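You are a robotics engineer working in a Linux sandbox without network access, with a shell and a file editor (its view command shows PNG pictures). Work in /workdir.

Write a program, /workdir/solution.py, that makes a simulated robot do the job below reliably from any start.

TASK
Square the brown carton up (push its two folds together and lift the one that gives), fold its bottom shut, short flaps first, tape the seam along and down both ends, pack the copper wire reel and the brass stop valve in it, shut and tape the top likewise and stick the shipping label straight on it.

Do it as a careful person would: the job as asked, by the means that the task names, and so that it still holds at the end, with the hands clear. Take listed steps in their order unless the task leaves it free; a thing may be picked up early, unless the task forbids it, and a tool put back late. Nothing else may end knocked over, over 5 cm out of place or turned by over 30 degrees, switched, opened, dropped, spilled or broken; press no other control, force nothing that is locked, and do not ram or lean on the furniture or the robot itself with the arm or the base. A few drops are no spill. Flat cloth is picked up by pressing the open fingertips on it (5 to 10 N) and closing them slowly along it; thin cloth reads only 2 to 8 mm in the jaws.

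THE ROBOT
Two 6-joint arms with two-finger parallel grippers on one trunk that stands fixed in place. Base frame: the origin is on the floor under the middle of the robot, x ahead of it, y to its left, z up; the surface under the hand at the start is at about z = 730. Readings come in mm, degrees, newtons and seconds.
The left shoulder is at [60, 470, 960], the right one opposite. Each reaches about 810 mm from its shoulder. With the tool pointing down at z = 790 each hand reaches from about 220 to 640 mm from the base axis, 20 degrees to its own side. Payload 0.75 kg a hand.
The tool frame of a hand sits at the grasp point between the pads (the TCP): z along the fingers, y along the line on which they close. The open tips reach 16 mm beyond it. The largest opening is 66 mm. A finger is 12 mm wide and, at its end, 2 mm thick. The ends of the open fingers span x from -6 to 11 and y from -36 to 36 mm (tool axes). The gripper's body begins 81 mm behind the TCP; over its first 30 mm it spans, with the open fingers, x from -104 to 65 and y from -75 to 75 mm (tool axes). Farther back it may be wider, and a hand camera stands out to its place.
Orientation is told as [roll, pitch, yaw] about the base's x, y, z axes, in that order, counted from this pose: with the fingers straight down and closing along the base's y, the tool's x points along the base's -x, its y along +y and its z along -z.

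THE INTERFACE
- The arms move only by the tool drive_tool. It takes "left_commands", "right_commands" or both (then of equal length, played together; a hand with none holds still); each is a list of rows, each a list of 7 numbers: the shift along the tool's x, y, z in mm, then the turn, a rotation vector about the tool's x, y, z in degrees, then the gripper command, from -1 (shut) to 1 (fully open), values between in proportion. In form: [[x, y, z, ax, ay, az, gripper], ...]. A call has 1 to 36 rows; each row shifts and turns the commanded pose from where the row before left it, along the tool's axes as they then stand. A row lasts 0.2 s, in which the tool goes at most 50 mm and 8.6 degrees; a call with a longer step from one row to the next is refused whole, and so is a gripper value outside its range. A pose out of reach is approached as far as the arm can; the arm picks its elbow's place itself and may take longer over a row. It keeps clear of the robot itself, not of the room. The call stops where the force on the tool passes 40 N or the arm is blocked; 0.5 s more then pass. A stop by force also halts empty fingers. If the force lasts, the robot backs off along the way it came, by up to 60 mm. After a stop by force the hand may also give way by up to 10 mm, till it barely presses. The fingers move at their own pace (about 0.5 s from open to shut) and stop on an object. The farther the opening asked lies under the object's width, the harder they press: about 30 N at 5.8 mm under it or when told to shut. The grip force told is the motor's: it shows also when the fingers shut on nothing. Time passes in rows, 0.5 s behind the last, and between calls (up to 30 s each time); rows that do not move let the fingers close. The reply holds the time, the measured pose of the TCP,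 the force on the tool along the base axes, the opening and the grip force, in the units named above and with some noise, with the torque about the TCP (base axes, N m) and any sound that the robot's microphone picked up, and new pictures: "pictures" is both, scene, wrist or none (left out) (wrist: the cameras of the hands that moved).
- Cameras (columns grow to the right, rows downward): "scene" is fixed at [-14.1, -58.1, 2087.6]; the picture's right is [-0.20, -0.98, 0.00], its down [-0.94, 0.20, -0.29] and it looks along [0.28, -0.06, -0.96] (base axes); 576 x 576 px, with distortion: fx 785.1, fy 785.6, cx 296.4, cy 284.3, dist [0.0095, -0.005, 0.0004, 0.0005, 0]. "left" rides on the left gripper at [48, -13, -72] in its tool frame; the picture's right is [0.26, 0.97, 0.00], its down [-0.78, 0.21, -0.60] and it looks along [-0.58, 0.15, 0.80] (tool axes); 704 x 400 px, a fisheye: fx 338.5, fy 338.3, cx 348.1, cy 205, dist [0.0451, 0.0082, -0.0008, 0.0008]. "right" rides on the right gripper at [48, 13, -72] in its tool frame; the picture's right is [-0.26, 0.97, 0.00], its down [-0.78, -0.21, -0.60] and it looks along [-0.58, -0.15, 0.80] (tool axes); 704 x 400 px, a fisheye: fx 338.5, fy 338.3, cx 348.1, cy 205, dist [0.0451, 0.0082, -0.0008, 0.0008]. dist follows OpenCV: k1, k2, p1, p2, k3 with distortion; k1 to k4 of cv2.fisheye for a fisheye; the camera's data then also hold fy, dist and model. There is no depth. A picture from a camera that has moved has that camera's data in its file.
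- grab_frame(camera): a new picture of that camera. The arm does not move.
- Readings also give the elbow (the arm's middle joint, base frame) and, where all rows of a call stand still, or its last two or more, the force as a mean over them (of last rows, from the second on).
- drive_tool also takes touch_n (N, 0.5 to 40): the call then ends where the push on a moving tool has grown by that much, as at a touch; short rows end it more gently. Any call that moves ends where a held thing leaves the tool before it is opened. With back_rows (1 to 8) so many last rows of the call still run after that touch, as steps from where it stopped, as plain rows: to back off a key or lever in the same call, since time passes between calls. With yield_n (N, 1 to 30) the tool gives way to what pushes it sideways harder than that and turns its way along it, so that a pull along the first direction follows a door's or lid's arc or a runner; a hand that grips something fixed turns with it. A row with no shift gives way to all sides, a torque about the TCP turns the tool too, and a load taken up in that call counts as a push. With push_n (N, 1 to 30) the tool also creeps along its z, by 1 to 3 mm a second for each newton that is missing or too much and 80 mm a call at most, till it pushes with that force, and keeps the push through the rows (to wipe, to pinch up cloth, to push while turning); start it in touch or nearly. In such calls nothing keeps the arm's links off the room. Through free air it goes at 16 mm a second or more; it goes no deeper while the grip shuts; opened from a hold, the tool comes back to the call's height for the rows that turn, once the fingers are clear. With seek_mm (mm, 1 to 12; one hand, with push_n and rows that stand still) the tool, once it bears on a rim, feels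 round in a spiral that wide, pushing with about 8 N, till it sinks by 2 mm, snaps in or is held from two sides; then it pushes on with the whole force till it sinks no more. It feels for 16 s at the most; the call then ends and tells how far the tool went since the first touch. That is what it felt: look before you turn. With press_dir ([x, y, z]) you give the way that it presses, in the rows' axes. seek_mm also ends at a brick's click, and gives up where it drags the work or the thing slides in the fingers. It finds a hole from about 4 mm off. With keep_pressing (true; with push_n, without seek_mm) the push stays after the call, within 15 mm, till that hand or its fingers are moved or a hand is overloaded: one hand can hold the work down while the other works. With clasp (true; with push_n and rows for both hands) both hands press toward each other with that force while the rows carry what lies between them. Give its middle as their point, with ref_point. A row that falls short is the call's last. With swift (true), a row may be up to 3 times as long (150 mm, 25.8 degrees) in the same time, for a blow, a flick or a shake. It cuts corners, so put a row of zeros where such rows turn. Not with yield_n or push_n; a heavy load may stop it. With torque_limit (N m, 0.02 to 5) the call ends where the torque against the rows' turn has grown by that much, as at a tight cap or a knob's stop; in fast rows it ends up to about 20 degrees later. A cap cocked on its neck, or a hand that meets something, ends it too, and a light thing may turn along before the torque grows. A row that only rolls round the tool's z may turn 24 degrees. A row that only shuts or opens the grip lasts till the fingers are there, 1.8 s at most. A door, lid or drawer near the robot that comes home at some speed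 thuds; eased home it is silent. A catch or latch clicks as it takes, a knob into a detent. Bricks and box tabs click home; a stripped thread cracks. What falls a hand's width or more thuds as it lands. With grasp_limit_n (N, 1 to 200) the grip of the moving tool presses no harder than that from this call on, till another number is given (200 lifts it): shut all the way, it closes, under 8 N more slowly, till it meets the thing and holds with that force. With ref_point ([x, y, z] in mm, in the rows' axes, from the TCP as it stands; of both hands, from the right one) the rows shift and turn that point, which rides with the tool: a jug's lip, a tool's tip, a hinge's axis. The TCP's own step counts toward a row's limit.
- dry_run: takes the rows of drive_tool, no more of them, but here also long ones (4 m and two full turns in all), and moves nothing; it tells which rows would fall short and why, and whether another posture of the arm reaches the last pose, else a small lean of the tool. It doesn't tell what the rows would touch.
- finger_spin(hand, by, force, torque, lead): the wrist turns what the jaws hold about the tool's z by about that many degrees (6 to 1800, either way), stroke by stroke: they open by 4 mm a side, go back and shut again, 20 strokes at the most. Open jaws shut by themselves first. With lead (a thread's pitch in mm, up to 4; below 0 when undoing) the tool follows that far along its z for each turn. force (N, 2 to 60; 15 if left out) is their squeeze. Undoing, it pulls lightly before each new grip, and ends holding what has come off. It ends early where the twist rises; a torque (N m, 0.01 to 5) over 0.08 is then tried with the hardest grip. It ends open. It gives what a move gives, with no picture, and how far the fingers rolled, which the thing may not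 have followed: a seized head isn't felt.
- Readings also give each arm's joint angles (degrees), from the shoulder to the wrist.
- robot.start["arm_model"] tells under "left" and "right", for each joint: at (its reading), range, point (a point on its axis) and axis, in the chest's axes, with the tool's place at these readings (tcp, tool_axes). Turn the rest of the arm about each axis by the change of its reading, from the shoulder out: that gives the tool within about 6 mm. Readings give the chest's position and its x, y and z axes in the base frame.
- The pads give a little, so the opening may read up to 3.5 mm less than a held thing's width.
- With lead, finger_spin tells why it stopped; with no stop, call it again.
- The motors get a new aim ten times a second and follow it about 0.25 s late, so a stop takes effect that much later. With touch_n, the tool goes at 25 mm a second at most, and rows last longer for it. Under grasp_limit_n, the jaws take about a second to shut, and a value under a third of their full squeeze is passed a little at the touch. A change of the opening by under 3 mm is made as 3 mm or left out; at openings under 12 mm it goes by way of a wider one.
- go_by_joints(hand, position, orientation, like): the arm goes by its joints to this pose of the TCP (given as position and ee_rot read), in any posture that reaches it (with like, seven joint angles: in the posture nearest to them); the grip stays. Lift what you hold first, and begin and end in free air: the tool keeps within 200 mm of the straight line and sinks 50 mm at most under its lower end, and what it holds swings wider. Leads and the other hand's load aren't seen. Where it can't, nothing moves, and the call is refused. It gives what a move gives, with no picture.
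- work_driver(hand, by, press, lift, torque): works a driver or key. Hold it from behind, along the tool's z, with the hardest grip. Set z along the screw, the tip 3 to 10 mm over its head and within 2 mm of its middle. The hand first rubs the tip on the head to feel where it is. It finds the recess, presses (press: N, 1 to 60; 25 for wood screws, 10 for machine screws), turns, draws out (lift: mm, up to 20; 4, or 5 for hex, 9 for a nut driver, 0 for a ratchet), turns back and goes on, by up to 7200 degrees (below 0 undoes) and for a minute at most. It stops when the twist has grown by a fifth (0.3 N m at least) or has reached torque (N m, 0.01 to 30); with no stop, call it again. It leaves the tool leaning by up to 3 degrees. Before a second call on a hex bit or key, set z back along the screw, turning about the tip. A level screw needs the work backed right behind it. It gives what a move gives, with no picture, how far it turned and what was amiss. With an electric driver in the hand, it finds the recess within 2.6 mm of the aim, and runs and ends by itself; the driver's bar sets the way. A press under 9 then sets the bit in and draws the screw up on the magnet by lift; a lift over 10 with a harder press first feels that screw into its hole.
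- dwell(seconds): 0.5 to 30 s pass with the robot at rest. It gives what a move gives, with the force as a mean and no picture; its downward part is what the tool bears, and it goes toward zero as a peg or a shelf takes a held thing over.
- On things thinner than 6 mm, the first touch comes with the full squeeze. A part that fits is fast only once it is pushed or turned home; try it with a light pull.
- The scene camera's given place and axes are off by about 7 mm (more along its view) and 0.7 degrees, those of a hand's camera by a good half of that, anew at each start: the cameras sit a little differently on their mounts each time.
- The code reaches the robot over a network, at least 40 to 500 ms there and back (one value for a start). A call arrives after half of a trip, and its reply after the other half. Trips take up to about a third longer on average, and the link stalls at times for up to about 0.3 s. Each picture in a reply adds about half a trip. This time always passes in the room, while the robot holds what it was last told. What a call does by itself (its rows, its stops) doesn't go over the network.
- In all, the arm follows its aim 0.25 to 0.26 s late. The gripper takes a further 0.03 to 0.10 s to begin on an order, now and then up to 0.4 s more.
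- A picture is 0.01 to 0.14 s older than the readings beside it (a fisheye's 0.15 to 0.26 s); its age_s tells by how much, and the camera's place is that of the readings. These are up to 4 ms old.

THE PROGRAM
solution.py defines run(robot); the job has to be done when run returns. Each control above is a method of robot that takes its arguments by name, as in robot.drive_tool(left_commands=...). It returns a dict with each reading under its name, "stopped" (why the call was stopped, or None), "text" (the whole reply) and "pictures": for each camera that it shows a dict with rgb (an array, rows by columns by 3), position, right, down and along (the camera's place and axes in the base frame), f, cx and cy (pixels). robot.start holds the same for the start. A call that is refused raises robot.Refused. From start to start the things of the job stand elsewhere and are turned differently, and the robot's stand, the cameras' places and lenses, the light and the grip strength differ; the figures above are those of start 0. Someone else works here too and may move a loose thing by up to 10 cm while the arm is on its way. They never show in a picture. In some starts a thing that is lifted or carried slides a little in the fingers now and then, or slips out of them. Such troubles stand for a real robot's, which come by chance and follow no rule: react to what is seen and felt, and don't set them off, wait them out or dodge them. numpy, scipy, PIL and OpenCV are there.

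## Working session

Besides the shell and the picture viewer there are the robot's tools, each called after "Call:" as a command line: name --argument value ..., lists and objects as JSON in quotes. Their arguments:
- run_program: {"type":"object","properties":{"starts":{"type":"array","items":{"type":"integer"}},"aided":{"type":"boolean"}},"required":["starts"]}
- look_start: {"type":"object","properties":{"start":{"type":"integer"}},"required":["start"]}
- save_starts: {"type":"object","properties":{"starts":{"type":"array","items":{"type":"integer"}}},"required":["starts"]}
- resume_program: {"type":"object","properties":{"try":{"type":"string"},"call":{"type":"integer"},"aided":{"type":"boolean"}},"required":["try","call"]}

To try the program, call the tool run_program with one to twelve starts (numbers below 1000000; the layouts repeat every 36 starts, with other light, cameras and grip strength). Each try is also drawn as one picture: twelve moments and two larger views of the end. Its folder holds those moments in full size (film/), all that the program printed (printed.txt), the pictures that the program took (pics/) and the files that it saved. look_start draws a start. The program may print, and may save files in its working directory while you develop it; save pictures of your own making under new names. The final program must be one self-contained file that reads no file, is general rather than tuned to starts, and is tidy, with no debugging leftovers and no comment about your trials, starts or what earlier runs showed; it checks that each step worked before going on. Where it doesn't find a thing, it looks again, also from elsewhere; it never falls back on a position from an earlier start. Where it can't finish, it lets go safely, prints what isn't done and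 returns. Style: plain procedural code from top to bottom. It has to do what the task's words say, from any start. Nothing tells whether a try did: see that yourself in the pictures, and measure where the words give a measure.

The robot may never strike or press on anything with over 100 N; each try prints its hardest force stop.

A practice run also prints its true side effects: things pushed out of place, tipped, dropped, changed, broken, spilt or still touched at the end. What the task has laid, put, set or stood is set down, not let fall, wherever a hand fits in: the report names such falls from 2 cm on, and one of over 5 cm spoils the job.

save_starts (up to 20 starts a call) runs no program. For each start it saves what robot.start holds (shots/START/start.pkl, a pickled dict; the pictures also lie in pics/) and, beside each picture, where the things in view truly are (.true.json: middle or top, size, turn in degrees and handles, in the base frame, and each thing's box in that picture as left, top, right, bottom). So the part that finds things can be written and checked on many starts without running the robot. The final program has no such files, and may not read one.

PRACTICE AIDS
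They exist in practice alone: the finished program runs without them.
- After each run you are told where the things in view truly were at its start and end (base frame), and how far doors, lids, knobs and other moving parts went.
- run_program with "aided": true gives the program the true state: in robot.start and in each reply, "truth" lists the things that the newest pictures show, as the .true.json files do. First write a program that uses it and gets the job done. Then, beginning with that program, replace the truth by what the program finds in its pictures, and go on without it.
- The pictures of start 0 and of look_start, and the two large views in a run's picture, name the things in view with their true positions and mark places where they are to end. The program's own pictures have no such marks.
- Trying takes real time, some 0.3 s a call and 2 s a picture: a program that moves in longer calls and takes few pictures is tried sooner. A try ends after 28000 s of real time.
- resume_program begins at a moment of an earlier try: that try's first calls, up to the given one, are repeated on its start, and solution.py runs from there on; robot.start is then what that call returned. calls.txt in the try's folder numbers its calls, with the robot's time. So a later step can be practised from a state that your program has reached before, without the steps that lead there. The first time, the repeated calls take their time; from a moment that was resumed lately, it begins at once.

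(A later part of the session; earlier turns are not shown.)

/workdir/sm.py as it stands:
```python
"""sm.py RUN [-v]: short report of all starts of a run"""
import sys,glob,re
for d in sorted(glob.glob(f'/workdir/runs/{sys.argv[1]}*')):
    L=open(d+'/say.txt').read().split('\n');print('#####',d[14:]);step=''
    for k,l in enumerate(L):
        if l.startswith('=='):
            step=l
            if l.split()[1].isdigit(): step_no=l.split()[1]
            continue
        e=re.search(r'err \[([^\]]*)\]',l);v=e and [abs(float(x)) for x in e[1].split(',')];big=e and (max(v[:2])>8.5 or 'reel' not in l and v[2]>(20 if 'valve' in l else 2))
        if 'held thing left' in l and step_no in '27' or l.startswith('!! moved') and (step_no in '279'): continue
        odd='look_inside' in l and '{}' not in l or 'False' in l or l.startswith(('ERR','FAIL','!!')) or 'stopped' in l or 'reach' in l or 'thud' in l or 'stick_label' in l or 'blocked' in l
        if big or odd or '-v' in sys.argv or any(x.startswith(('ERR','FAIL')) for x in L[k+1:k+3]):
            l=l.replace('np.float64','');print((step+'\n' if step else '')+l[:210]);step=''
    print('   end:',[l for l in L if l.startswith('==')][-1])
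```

```bash
cd /workdir && python3 sm.py 102 | grep -v "look_inside\|spot gun\|^== [0-9]* call" | cut -c1-190
```

```text
##### 102_start10
!! moved #210 copper wire reel [317.0, 79.0, 749.0] -108.0 -> [306.0, 10.0, 749.0] -109.0 tilt 0 hand 78
   #223 t625.2 stopped in row 8 (right hand): the held thing left the tool; the commanded pose is now the measured one 
!! a move was cut short (stopped in row 8 (right hand): the held thing left the tool; the commanded pose is now t [('pack', 1923), ('pick', 1888), ('go', 281)]
== t1 call 225 t627.2
!! moved #321 brass stop valve [392.0, -168.0, 756.0] 64.0 -> [407.0, -174.0, 751.0] 61.0 tilt 60 hand 237
   #395 t1094.7 stopped in row 13 (right hand): the held thing left the tool; the commanded pose is now the measured one thud
!! a move was cut short (stopped in row 13 (right hand): the held thing left the tool; the commanded pose is now  [('tape_seam', 1837), ('put_gun_back', 1775), ('approach', 1180), ('travel',
== t2 call 397 t1096.7
!! the gun is not where it was [('tape_seam', 1835), ('take_gun', 1756), ('hover_over', 1747)]
== t3 call 446 t1207.5
!! the gun is not where it was [('tape_seam', 1835), ('take_gun', 1756), ('hover_over', 1747)]
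== t4 call 495 t1331.3
!! the gun is not where it was [('tape_seam', 1835), ('take_gun', 1756), ('hover_over', 1747)]
== t5 call 544 t1453.6
ERR KeyboardInterrupt() [('accomplish', 2028), ('print', 2149)]
   end: == err call 544 t1453.6
##### 102_start12
   stick_label #376 [0.0, -2.5, 0.0, 0.6] sc 0.87 true [399.0, -100.0, 835.0] -85.0
   end: == 11 call 377 t1113.5
##### 102_start20
   spot valve [316.  66. -87.] err [2.1, -0.1, -25.8] sc 0.78
   #326 t827.7 stopped in row 24 (right hand): the held thing left the tool; the commanded pose is now the measured one 
!! a move was cut short (stopped in row 24 (right hand): the held thing left the tool; the commanded pose is now  [('tape_seam', 1835), ('take_gun', 1768), ('go', 281)]
   stick_label #459 [3.5, -3.0, 0.0, 1.7] sc 0.73 true [391.0, -127.0, 835.0] -79.0
   end: == 11 call 460 t1176.3
##### 102_start21
   spot flat carton [ 367. -168. -101.] err [-125.5, -32.6, -1.8] sc 0.62
!! moved #231 brass stop valve [313.0, 67.0, 750.0] 153.0 -> [358.0, -15.0, 750.0] 154.0 tilt 0 hand 94
!! the right hand cannot get at the valve [('pack', 1923), ('pick', 1878), ('hover_over', 1735), ('way_for', 1874)]
== t1 call 236 t679.9
!! the right hand cannot get at the valve [('pack', 1923), ('pick', 1878), ('hover_over', 1735), ('way_for', 1874)]
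== t2 call 273 t767.9
   stick_label #479 [2.0, 3.5, 0.0, -0.6] sc 0.81 true [397.0, -112.0, 835.0] -86.0
   end: == 11 call 480 t1343.3
##### 102_start22
   spot label [ 485.  260. -102.] err [1.6, 1.3, -2.3] sc 0.70
   stick_label #384 [3.5, 0.5, 0.0, 1.1] sc 0.74 true [398.0, -120.0, 835.0] -83.0
   end: == 11 call 385 t1032.5
##### 102_start23
   #148 t392.8 stopped in row 31 (right hand): the held thing left the tool; the commanded pose is now the measured one 
!! a move was cut short (stopped in row 31 (right hand): the held thing left the tool; the commanded pose is now  [('tape_seam', 1835), ('take_gun', 1768), ('go', 281)]
   #408 t1145.2   left hand out of reach, approached as far as the arm can: row 21 (row 21: the arm would meet the robot's body; short by 6.0 mm and 0.0 degrees)
!! a move was cut short (out of reach) [('peel_label', 1938), ('go', 281)]
== t2 call 410 t1147.1
   #411 t1148.3   left hand out of reach, approached as far as the arm can: row 2 (row 2: the arm would meet the robot's body; short by 8.0 mm and 0.0 degrees)
   spot label False  sc 0.30
   spot label False  sc 0.21
   spot label False  sc 0.31
!! the label is not where it was [('peel_label', 1934), ('hover_over', 1747)]
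== t3 call 454 t1235.6
   spot label False  sc 0.30
   spot label False  sc 0.37
   spot label False  sc 0.33
!! the label is not where it was [('peel_label', 1934), ('hover_over', 1747)]
== t4 call 496 t1326.8
   #530 t1388.2 stopped in row 7 (right hand): the force on the tool passed its limit at 40 N (the readings are from after the stop) (ha 
!! a move was cut short (stopped in row 7 (right hand): the force on the tool passed its limit at 40 N (the readi [('take_stock', 2011), ('look_around', 1362), ('travel', 426), ('sweep', 407
== t5 call 530 t1388.2
ERR KeyboardInterrupt() [('accomplish', 2028), ('print', 2149)]
   end: == err call 530 t1388.2
##### 102_start24
   #140 t356.0 stopped in row 29 (right hand): the held thing left the tool; the commanded pose is now the measured one 
!! a move was cut short (stopped in row 29 (right hand): the held thing left the tool; the commanded pose is now  [('tape_seam', 1835), ('take_gun', 1768), ('go', 281)]
== t1 call 142 t357.7
!! the right hand cannot reach [ 473. -336.  828.] [('tape_seam', 1835), ('take_gun', 1768), ('go', 278)]
   stick_label #490 [2.5, 0.5, 0.0, 0.6] sc 0.78 true [398.0, -123.0, 835.0] -82.0
   end: == 11 call 491 t1301.7
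##### 102_start25
   stick_label #402 [2.0, 0.0, 0.0, 0.0] sc 0.85 true [395.0, -115.0, 835.0] -85.0
   end: == 11 call 403 t1130.3
##### 102_start26
   stick_label #393 [3.5, -2.0, 0.0, 0.0] sc 0.77 true [423.0, -85.0, 835.0] -90.0
   end: == 11 call 394 t1037.5
##### 102_start27
   spot reel [314. 233.   0.] err [-11.8, 3.7, 17.0] sc 0.72
   spot valve [341. 103.  56.] err [-9.3, 2.8, -10.2] sc 0.70
   spot label [471. 144. -57.] err [-10.1, 4.5, 1.1] sc 0.87
   spot flat carton [446. -99. -82.] err [-9.8, 3.0, 0.7] sc 0.55
   spot flat carton [ 346. -105.  -82.] err [-9.2, 4.8, 0.8] sc 0.55
   spot flat carton [ 345. -108.  -82.] err [-10.2, 2.4, 0.6] sc 0.55
   spot flat carton [ 340. -109.  -85.] err [-9.0, 3.4, 0.4] sc 0.57
   spot flat carton [ 338. -111.  -85.] err [-9.8, 2.3, 0.4] sc 0.58
   spot valve [341. 104.  62.] err [-9.3, 3.9, -4.2] sc 0.87
   spot valve [341. 104.  56.] err [-9.3, 3.9, -10.2] sc 0.92
   spot valve [313.  68. -61.] err [-10.7, 3.6, 11.2] sc 0.84
   spot valve [313.  68. -60.] err [-10.7, 3.6, 12.2] sc 0.89
   spot reel [314. 234.   5.] err [-11.8, 5.4, 21.8] sc 0.72
   spot reel [314. 234.  -6.] err [-11.8, 4.8, 11.0] sc 0.71
   spot reel [313.  65.  13.] err [-11.2, 2.3, -3.8] sc 0.72
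   spot reel [313.  66.  20.] err [-11.2, 2.9, 3.4] sc 0.76
   seen True [402.6, -138.8] yaw 5.5 sh 0 fl [  0.   0. -28. -26.] sc 0.42 err [-8.9, 4.8, -0.5] true sh -0 [  0.   0. -26. -26.] z52
   spot label [456. 134. -57.] err [-25.2, -5.8, 0.8] sc 0.62
   spot label [471. 146. -57.] err [-10.5, 6.2, 0.8] sc 0.86
   spot label [457. 135. -57.] err [-23.5, -4.8, 0.5] sc 0.63
   spot label [471. 146. -57.] err [-10.1, 6.2, 0.8] sc 0.86
   spot label [472. 143. -60.] err [-8.8, 2.8, -2.1] sc 0.57
   spot label [470. 143. -58.] err [-10.8, 3.1, -0.1] sc 0.76
   stick_label #440 [2.0, 3.0, 0.0, 1.1] sc 0.83 true [407.0, -122.0, 835.0] -83.0
   end: == 11 call 441 t1289.8
##### 102_start28
   stick_label #381 [3.0, 0.5, 0.0, 0.6] sc 0.83 true [391.0, -115.0, 835.0] -79.0
   end: == 11 call 382 t1042.7
##### 102_start29
!! moved #227 brass stop valve [350.0, 123.0, 750.0] 14.0 -> [300.0, 147.0, 750.0] 12.0 tilt 0 hand 74
   spot valve False  sc 0.36
   stick_label #405 [4.5, 1.0, 0.0, 0.6] sc 0.80 true [407.0, -119.0, 835.0] -82.0
   end: == 11 call 406 t1052.8
```

```bash
cd /workdir; ls; wc -l src/*; cat src/f_job.py
```

```text
cam.py
cases.py
col.py
dv.py
e10.py
e11.py
e11b.py
e12.py
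e13.py
e14.py
e15.py
e16.py
e17.py
e18.py
e19.py
e2.py
e20.py
e21.py
e22.py
e23.py
e24.py
e25.py
e26.py
e27.py
e28.py
e29.py
e3.py
e30.py
e31.py
e32.py
e33.py
e34.py
e35.py
e36.py
e37.py
e38.py
e39.py
e4.py
e40.py
e41.py
e42.py
e5.py
e6.py
e7.py
e8.py
e9.py
ed.py
explore1.py
fake.py
fake2.py
fliplib.py
gunlib.py
kfit.py
kin.py
last.sh
lay.py
lib0.py
lib1.py
lib2.py
mk.py
mk.sh
mk2.sh
mont.py
off.py
pics
runs
sag.py
sag2.py
sfm.py
shots
sm.py
solution.py
src
src_084
src_094
src_101
start0
stiff.py
survey_opt.py
survey_opt2.py
t.py
t1.py
t10.py
t11.py
t12.py
t13.py
t14.py
t15.py
t16.py
t17.py
t18.py
t19.py
t2.py
t20.py
t21.py
t22.py
t23.py
t24.py
t25.py
t26.py
t27.py
t28.py
t29.py
t3.py
t30.py
t31.py
t32.py
t33.py
t34.py
t35.py
t36.py
t37.py
t38.py
t39.py
t4.py
t40.py
t41.py
t42.py
t43.py
t44.py
t45.py
t46.py
t47.py
t48.py
t49.py
t5.py
t50.py
t51.py
t52.py
t53.py
t54.py
t55.py
t56.py
t6.py
t7.py
t8.py
t9.py
tl.py
truths.py
v
x.py
x1.py
x10.py
x2.py
x3.py
x4.py
x5.py
x6.py
x7.py
x8.py
x9.py
   435 src/a_base.py
   195 src/b_camera.py
   190 src/c_find.py
   523 src/d_plan.py
   115 src/dev.py
   202 src/e_look.py
   503 src/f_job.py
  2163 total


# ---------------------------------------------------------------- the job

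def survey():
    ROOM["unknown"] = [solid((600, 0, TABLE + 60), (900, 3000, 120))]
    views = look_around()
    if not calibrate(views):
        views += look_around(8)
        if not calibrate(views):
            raise Trouble("the pictures do not tell where the hands truly are")
    for hand in HANDS:
        anchor(hand)
    learn_colours(views)
    for name in SHAPES:
        find(name, views)
    gun = THINGS["gun"]
    ROOM["unknown"] = [solid(own(gun, [0, -400, 30]), (900, 600, 60), rot(Z, gun[3]))]


def slide(flat, goal):
    goal, ways = sliding_ways(flat, goal)
    for hand in ways:
        set_jaws(hand, 0, 0)
    if LEFT not in ways:
        travel(left=ASIDE)
    approach(**ways)
    if displacement("flat carton", photograph(*HANDS, "scene")) > SMALL_SHIFT:
        return
    go(**{hand: way[1:3] for hand, way in ways.items()}, step=8, still=1)
    felt = {hand: (actual(hand)[2] - TABLE - 10) * Z for hand in ways}
    go(**{hand: [moved(pose, felt[hand]) for pose in way[3:-1]] for hand, way in ways.items()}, step=8)
    go(**{hand: way[-1] for hand, way in ways.items()})
    note("flat carton", goal)


def feel_table(flat):
    """Lowers the fingers beside the folds till they bear on the table, and corrects each arm's height by that."""
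    def borne(hand):
        return STATE["reply"][hand + "_force"][2]

    go(*beside_folds(flat, 16, 20), step=15)
    go(*beside_folds(flat, 9, 20), step=3, still=1)
    free = {hand: borne(hand) for hand in HANDS}
    for height in range(6, -11, -2):
        poses = {hand: pose for hand, pose in zip(HANDS, beside_folds(flat, height, 20)) if borne(hand) < free[hand] + 9}
        if not poses:
            break
        go(**poses, still=1)
    errors = STATE["errors"].copy()
    misses = [TABLE - actual(hand, [8, 0, 16])[2] for hand in HANDS]
    if np.abs(misses).max() > 8:
        raise Trouble("the fingers did not come down on the table")
    errors[[8, 26, 38]] += [*misses, np.mean(misses)]
    adopt(errors)


def span():
    return norm(actual(LEFT, FOLD_EDGE) - actual(RIGHT, FOLD_EDGE))


def make_room():
    for name in GOODS:
        if THINGS[name][1] < NEAREST_Y:
            pass_on(name)
    stand, goal = standing_place(work_place(UPSIDE_DOWN)), None
    STATE["stand"] = stand
    for _ in range(7):
        flat = find("flat carton", look_at(own(THINGS["flat carton"], 75 * X)))
        if min(squaring_margins(flat, stand, obstacles("table", "flat carton"))) > 10:
            return
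        goal = squaring_place(flat, stand) if goal is None else goal
        if norm((goal - flat) * [1, 1, 0, 3]) < 8:
            return
        slide(flat, goal)
    raise Trouble("the carton would not slide to where there is room")


def push_level(start, end):
    """Moves the right fingers from one pose to another bit by bit, making good what they stray."""
    miss = np.zeros(3)
    for p in np.linspace(start[0], end[0], 8)[[0, 0, *range(8)]]:
        go(right=(p + miss, end[1]), step=3)
        miss += 0.6 * (p + end[1] @ FOLD_EDGE - actual(RIGHT, FOLD_EDGE))


def square_up():
    """The left fingers rest on the table as a stop; the right ones push the carton against them and lift their fold."""
    flat, stand = THINGS["flat carton"], STATE["stand"]
    way = opening_way(flat, stand)
    for hand in HANDS:
        set_jaws(hand, 40, 0)
    approach(*unzip([beside_folds(flat, 70, 20)] + way))
    if displacement("flat carton", photograph(*HANDS, "scene")) > SMALL_SHIFT:
        raise Trouble("the carton has been moved")
    feel_table(flat)
    met = shifted(flat, ((actual(LEFT, FOLD_EDGE) - flat[:3]) @ heading(flat[3]) + 110) * X)
    way[:4] = opening_way(met, stand)[:4]
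    push_level(beside_folds(flat, 1.8, 20)[1], beside_folds(met, 3, -2)[1])
    go(pressed(way[0], 3)[0], (*aimed(RIGHT), way[0][1][2]), still=2, lead=False)
    if span() < 364:
        raise Trouble("a hand has slipped over its fold")
    go(*unzip([pressed(pair, force, 0) for pair, force in zip(way[1:4], (3, 2, 0))]), step=4, still=2, lead=False)
    if abs(span() - 342) > 16:
        raise Trouble("the carton did not open")
    del ROOM["flat carton"]
    go(*unzip(way[4:]), step=10, turn=4, still=2)
    turning, lowering, leaving = standing_way(stand)
    go(*unzip(turning), step=12)
    call("dwell", seconds=8)
    if abs(span() - 160) > 15:
        raise Trouble("the carton has slipped from between the hands")
    go(*unzip(lowering), step=8, still=1)
    go(*unzip(leaving), step=8)
    note_carton(place=stand, waist=UPSIDE_DOWN, shear=10, flaps=np.zeros(4), lying=False, taped=False)
    look_at_carton()


def fold_end_flaps():
    for side in (1, 0):
        for tries_left in (3, 2, 1, 0):
            if CARTON["flaps"][side] > 79:
                break
            if not tries_left:
                raise Trouble("a short flap does not stay down")
            hinge, inward = side_of(CARTON["place"], CARTON["waist"], side, CARTON["shear"])
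            way = choose([short_flap_way(hinge, inward, turn) for turn in (1 - 2 * (side == 0), 1 - 2 * side)],
                         lambda way: margins(RIGHT, way, 66, obstacles("table", "carton")), "to fold a short flap", 10)
            travel(ASIDE, entry(RIGHT, way))
            go(right=way[1:-2], step=6, turn=4, still=1)
            set_jaws(RIGHT, 27)
            call("dwell", seconds=3.5)
            set_jaws(RIGHT, 66)
            go(right=way[-2:], step=12)
            CARTON["flaps"][side] = 87
            look_at_carton(side)


def carry(way):
    coming, lifting, carrying, leaving = way
    set_jaws(LEFT, 0, 0)
    set_jaws(RIGHT, 50, 0)
    approach(*unzip(sum(way, [])))
    go(*unzip(coming[1:]), step=10)
    go(*unzip(lifting), step=4)
    go(*unzip(carrying), step=15, turn=6)
    go(*unzip(leaving), step=5)


def shift_carton():
    """Brings the carton to where there is room to work on it, unless it is there."""
    waist = CARTON["waist"]
    for _ in range(3):
        if min(work_margins(CARTON["place"], waist)) > 14:
            return
        work = work_place(waist)
        if norm((CARTON["place"] - work) * [1, 1, 0, 3]) < 12:
            return
        carry(shifting_way(CARTON["place"], work, waist))
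        note_carton(place=work)
        look_at_carton()
    raise Trouble("the carton does not stay where there is room")


def fold_side_flaps():
    """Both hands shut the long flaps; then the left one reaches over the seam and holds them both."""
    place, waist = CARTON["place"], CARTON["waist"]
    ways = unzip(long_flaps_way(place, waist, CARTON["shear"], CARTON["flaps"][2:]))
    for hand in HANDS:
        set_jaws(hand, 0, 0)
    approach(*ways)
    go(*[way[1:-1] for way in ways], step=6, still=3)
    if max(actual(hand)[2] for hand in HANDS) > TABLE + waist + 66:
        raise Trouble("a long flap does not shut")
    go(left=holding_way(place, waist)["ahead"], step=6)
    go(right=ways[1][-1], step=12)
    note_carton(shear=0, flaps=np.full(4, 90.0))
    if not measure_held_carton(look_at(own(place, (waist + 50) * Z), hands=[RIGHT]) + photograph(LEFT)):
        raise Trouble("the carton is not shut")


def fold_flaps():
    fold_end_flaps()
    shift_carton()


def hover_over(name, hand, way_for):
    """Brings a hand to the second point of its way to a thing, once its camera finds the thing where the way leads."""
    for _ in range(4):
        approach(**{hand: way_for(THINGS[name])})
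        shift = displacement(name, photograph(hand))
        if shift < SMALL_SHIFT:
            way = way_for(THINGS[name])
            approach(**{hand: way})
            go(**{hand: way[1]}, step=12, still=1)
            shift = displacement(name, photograph(hand))
            if shift < 7:
                return way
            go(**{hand: way[0]})
        if shift > SMALL_SHIFT and not spot(name, look_at(THINGS[name][:3], hands=[hand])):
            break
    raise Trouble(f"the {name} is not where it was")


def take_gun():
    def way_for(gun):
        way = best_lifting_way(gun, GUN_GRIP)
        return [moved(way[0], 90 * Z), moved(way[0], 35 * Z)] + way

    set_jaws(RIGHT, 66, 0)
    way = hover_over("gun", RIGHT, way_for)
    set_jaws(RIGHT, 43, 0)
    go(right=[moved(way[2], 25 * Z), way[2]], step=6, still=1)
    set_jaws(RIGHT, 0, 4)
    if not 12 < opening(RIGHT) < 28:
        set_jaws(RIGHT, 43)
        raise Trouble("the gun's handle is not in the jaws")
    del ROOM["gun"]
    STATE.setdefault("gun's place", THINGS["gun"])
    STATE["grip"] = GUN_GRIP
    photograph(RIGHT)
    ARM[RIGHT].update(held="gun", load=(2, 8 * Z), carried=carried_gun(GUN_GRIP))
    go(right=way[3:-2], step=12, turn=4)
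    ARM[RIGHT].update(load=GUN_LOAD)
    go(right=way[-2:], step=15, turn=4)


def put_gun_back():
    way = best_lifting_way(STATE["gun's place"], STATE["grip"])[::-1]
    approach(right=way)
    go(right=[way[1], moved(way[2], 2 * Z)], step=12, turn=4)
    ARM[RIGHT].update(load=(2, 8 * Z))
    go(right=way[3:], step=12, turn=4)
    ARM[RIGHT].update(EMPTY)
    note("gun", STATE["gun's place"])
    set_jaws(RIGHT, 43, 4)
    go(right=moved(way[-1], 90 * Z))


def press_on_wall(stage):
    """Rolls the hand farther and farther, till the roller presses hard enough; gives the strip's way with that roll."""
    def twist():
        return STATE["reply"]["right_ft_torque"] @ aimed(RIGHT)[1][:, 2]

    free, width, lever = twist(), opening(RIGHT), -(aimed(RIGHT)[1] @ ARM[RIGHT]["point"])[2] / 1000
    for pry in range(0, 28, 3):
        strip = strip_way(CARTON["place"], CARTON["waist"], STATE["grip"], pry)
        go(right=strip[stage], step=4, turn=3, still=2)
        if abs(twist() - free) > 4.8 * lever:
            break
        if opening(RIGHT) < width + (pry - 12) / 5:
            raise Trouble("the carton gives way to the roller")
    return strip


def lay_strip():
    grip = STATE["grip"]
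    strip, holding = strip_way(CARTON["place"], CARTON["waist"], grip), holding_way(CARTON["place"], CARTON["waist"])
    ARM[RIGHT]["point"] = grip[0] + grip[1] @ ROLLER
    approach(right=whole(strip))
    photograph(*HANDS, "scene")
    go(left=(*aimed(LEFT), -13 * Z))
    go(right=strip["coming"][1:], step=10, still=2)
    strip = press_on_wall("starting")
    go(right=strip["rising"], step=4, turn=3)
    go(left=(*aimed(LEFT), -6 * Z))
    STATE["sounds"] = ""
    go(right=strip["first"], step=4, turn=3)
    if "rip" not in STATE["sounds"]:
        raise Trouble("the tape does not pay out")
    CARTON["taped"] = True
    go(left=holding["yielding"], step=15)
    go(right=strip["second"], step=6, turn=3)
    go(left=holding["behind"], step=12)
    go(right=strip["rounding"], step=3.5, turn=3, still=2)
    strip = press_on_wall("bearing")
    go(right=strip["falling"], step=3.5, turn=3)
    STATE["sounds"] = ""
    for waypoint in strip["cutting"]:
        if "snap" not in STATE["sounds"]:
            go(right=waypoint, step=4, turn=3, still=1)
    go(right=strip["leaving"], step=8)
    go(left=holding["leaving"], step=20)


def tape_seam():
    """A strip that leaves a gap, or ends short, gets a second one over it."""
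    for tail in (43, 29):
        fold_side_flaps()
        take_gun()
        lay_strip()
        put_gun_back()
        if tape_shown(look_at_carton() + look_at_ends(), tail):
            return
    raise Trouble("the tape is not all along the seam and down both ends")


def turn_over():
    goal = packing_place(CARTON["place"])
    if not CARTON["lying"]:
        carry(tipping_way(CARTON["place"], goal))
        note_carton(place=shifted(goal, -6 * X), lying=True)
        look_at_carton()
    carry(righting_way(CARTON["place"], goal))
    note_carton(place=goal, waist=UPRIGHT, shear=0, flaps=np.zeros(4), lying=False, taped=False)
    look_at_carton()


def spread_flaps():
    ways = unzip(spread_way(CARTON["place"]))
    for hand in HANDS:
        set_jaws(hand, 0, 0)
    approach(*ways)
    go(*[way[1:-3] for way in ways], step=6, still=10)
    go(*[way[-3:] for way in ways], step=10)
    CARTON["flaps"][2:] = -30
    look_at_carton(2, 3)
    if CARTON["flaps"][2:].max() > -15:
        raise Trouble("a long flap does not stay open")


def pick(name, hand):
    """Lifts the reel or the valve; gives the hand's lean."""
    grasp = []

    def way_for(place):
        grasp[:] = best_grasp(hand, name, place, LEANS[hand])[0] or ()
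        if not grasp:
            raise Trouble(f"the {hand} hand cannot get at the {name}")
        return grasp_way(name, place, *grasp)

    set_jaws(hand, 66, 0)
    way = hover_over(name, hand, way_for)
    go(**{hand: way[2]}, step=8, still=1)
    set_jaws(hand, 0, 4)
    if abs(opening(hand) - hold(name)[0]) > 7:
        set_jaws(hand, 66)
        raise Trouble(f"the {name} is not in the jaws")
    shift = lifting_shift(name, hand, way)
    del ROOM[name]
    STATE["way back"] = way
    ARM[hand].update(held=name, carried=[shell(-36, 36, -36, 36, 10, 48)], load=GOODS_LOAD)
    go(**{hand: [moved(pose, shift) for pose in way[1::-1]]}, step=12)
    return grasp[1]


def set_down(hand, way):
    approach(**{hand: way})
    go(**{hand: way[1:-1]}, step=15)
    go(**{hand: way[-1]}, step=4, still=2)
    ARM[hand].update(EMPTY)
    set_jaws(hand, min(opening(hand) + 16, 66), 4)
    go(**{hand: way[-2::-1]}, step=15)


def pass_on(name):
    """The left hand brings a thing to where the right one can take it, if there is such a place."""
    grasp = best_grasp(LEFT, name, THINGS[name], LEANS[LEFT])[0]
    if grasp is None or relay_place(name, grasp[1]) is None:
        return
    travel(right=ASIDE)
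    lean = pick(name, LEFT)
    foot = relay_place(name, lean)
    if foot is None:
        raise Trouble(f"there is no room to set the {name} down")
    set_down(LEFT, grasp_way(name, foot, *best_grasp(LEFT, name, foot, [lean])[0]))
    note(name, foot)


def pack():
    inside = look_inside()
    for name in sorted(set(GOODS) - set(inside), key=lambda name: norm(THINGS[name][:3] - SHOULDER[RIGHT][0])):
        if name not in ROOM:
            find(name, look_around())
        if best_grasp(RIGHT, name, THINGS[name], LEANS[RIGHT])[1] < 10:
            pass_on(name)
        travel(left=ASIDE)
        set_down(RIGHT, packing_way(name, inside, pick(name, RIGHT)))
        inside = look_inside()
        if name not in inside:
            raise Trouble(f"the {name} is not in the carton")
    look_at_carton()


def peel_label():
    shift_carton()
    set_jaws(LEFT, 66, 0)
    travel(right=ASIDE)
    way = hover_over("label", LEFT, peeling_way)
    set_jaws(LEFT, 26, 0)
    go(left=way[2:5], step=4, still=1)
    set_jaws(LEFT, 0, 4)
    go(left=way[5:], step=6)
    pinched = np.r_[actual(LEFT), THINGS["label"][3] + 90]
    for hands in [], [RIGHT]:
        found, score = search(look_at(own(pinched, 40 * X), hands=hands), HANGING_LABEL, pinched, (8, 8), 10)
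        if score > 0.42:
            STATE["label's hold"] = (found - pinched)[:3] @ heading(pinched[3] + 90), found[3] - pinched[3]
            ARM[LEFT].update(held="label", carried=[shell(-36, 40, -40, 0, 16, 114)])
            return
    raise Trouble("the label is not in the jaws")


def stick_label():
    laying, dabbing = label_way(CARTON["place"], *STATE["label's hold"]), dabbing_way(CARTON["place"])
    held = ARM[LEFT]["held"]
    if held:
        approach(left=laying)
        go(left=laying[1:-3], step=4)
        ARM[LEFT].update(EMPTY)
    set_jaws(RIGHT, 0, 0)
    approach(right=dabbing)
    go(right=dabbing[1:12], step=8)
    if held:
        set_jaws(LEFT, 10, 0)
        go(left=laying[-3], still=2)
        go(left=laying[-2:], step=5)
    go(right=dabbing[12:], step=8)
    views = look_at_carton()
    middle = shifted(CARTON["place"], [0, LABEL_Y, UPRIGHT + 52.5 - 75]) - [0, 0, 0, 90]
    place, score = search(views, (SHAPES["label"][0][:2], []), middle, (24, 24), 16)
    STATE["label"] = place - middle, score
    if score < 0.5 or abs(place[3] - middle[3]) > 5:
        raise Trouble("the label does not lie flat and straight on the top")


def erect():
    make_room()
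    square_up()


# ---------------------------------------------------------------- when something goes wrong

def draw_back(hand):
    """Takes a hand away from what it may be touching."""
    p, axes = aimed(hand)
    away = [30 * Z] * 2 if ARM[hand]["held"] else [25 * unit(Z - axes[:, 2]), 40 * Z]
    with suppress(Trouble):
        go(**{hand: [(p, axes), (p + away[0], axes), (p + sum(away), axes)]}, step=8)


def let_go():
    """Puts back what the hands hold, but for the label, and takes them out of the way."""
    for hand in HANDS:
        name = ARM[hand]["held"]
        if name in ("gun", *GOODS) and opening(hand) < 8:
            note(name, THINGS[name] if name == "gun" else np.r_[actual(hand)[:2], THINGS[name][2:]])
            ARM[hand].update(EMPTY)
        draw_back(hand)
    for hand in HANDS:
        name = ARM[hand]["held"]
        if name == "gun":
            put_gun_back()
        elif name in GOODS:
            set_down(hand, STATE["way back"])
            note(name, THINGS[name])
        if name != "label":
            set_jaws(hand, 66, 0)
    travel(ASIDE, ASIDE)


def take_stock(swing):
    """Looks for everything anew."""
    if "carton" in ROOM:
        look_at_carton(*[side for side in range(4) if not CARTON["taped"] and (side > 1 or CARTON["flaps"][side] < 79)])
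    views = look_around(swing)
    for name in set(SHAPES) & set(ROOM):
        if not spot(name, views) and name in GOODS:
            del ROOM[name]


def accomplish(step):
    """Tells whether a step has worked, in one of a few attempts."""
    for attempt, swing in enumerate((0, 0, -8, 8, 0, -4)):
        try:
            if attempt:
                let_go()
            if attempt and step is not survey:
                take_stock(swing)
            step()
            return True
        except (Trouble, STATE["robot"].Refused) as trouble:
            print(f"Trouble: {trouble}.")
    with suppress(Trouble, STATE["robot"].Refused):
        let_go()
    return False


STEPS = [("find the things", survey), ("square the carton up", erect),
         ("fold the bottom's short flaps", fold_flaps), ("shut and tape the bottom", tape_seam), ("turn the carton over", turn_over),
         ("open the top wide", spread_flaps), ("pack the reel and the valve", pack), ("fold the top's short flaps", fold_flaps),
         ("shut and tape the top", tape_seam), ("take the label", peel_label), ("stick the label on", stick_label)]


def run(robot):
    wake(robot)
    for done, (_, step) in enumerate(STEPS):
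        if not accomplish(step):
            print("Not done: " + "; ".join(words for words, _ in STEPS[done:]) + ".")
            return
    with suppress(Trouble):
        travel(ASIDE, ASIDE)
    print("The carton is packed, taped and labelled.")
```

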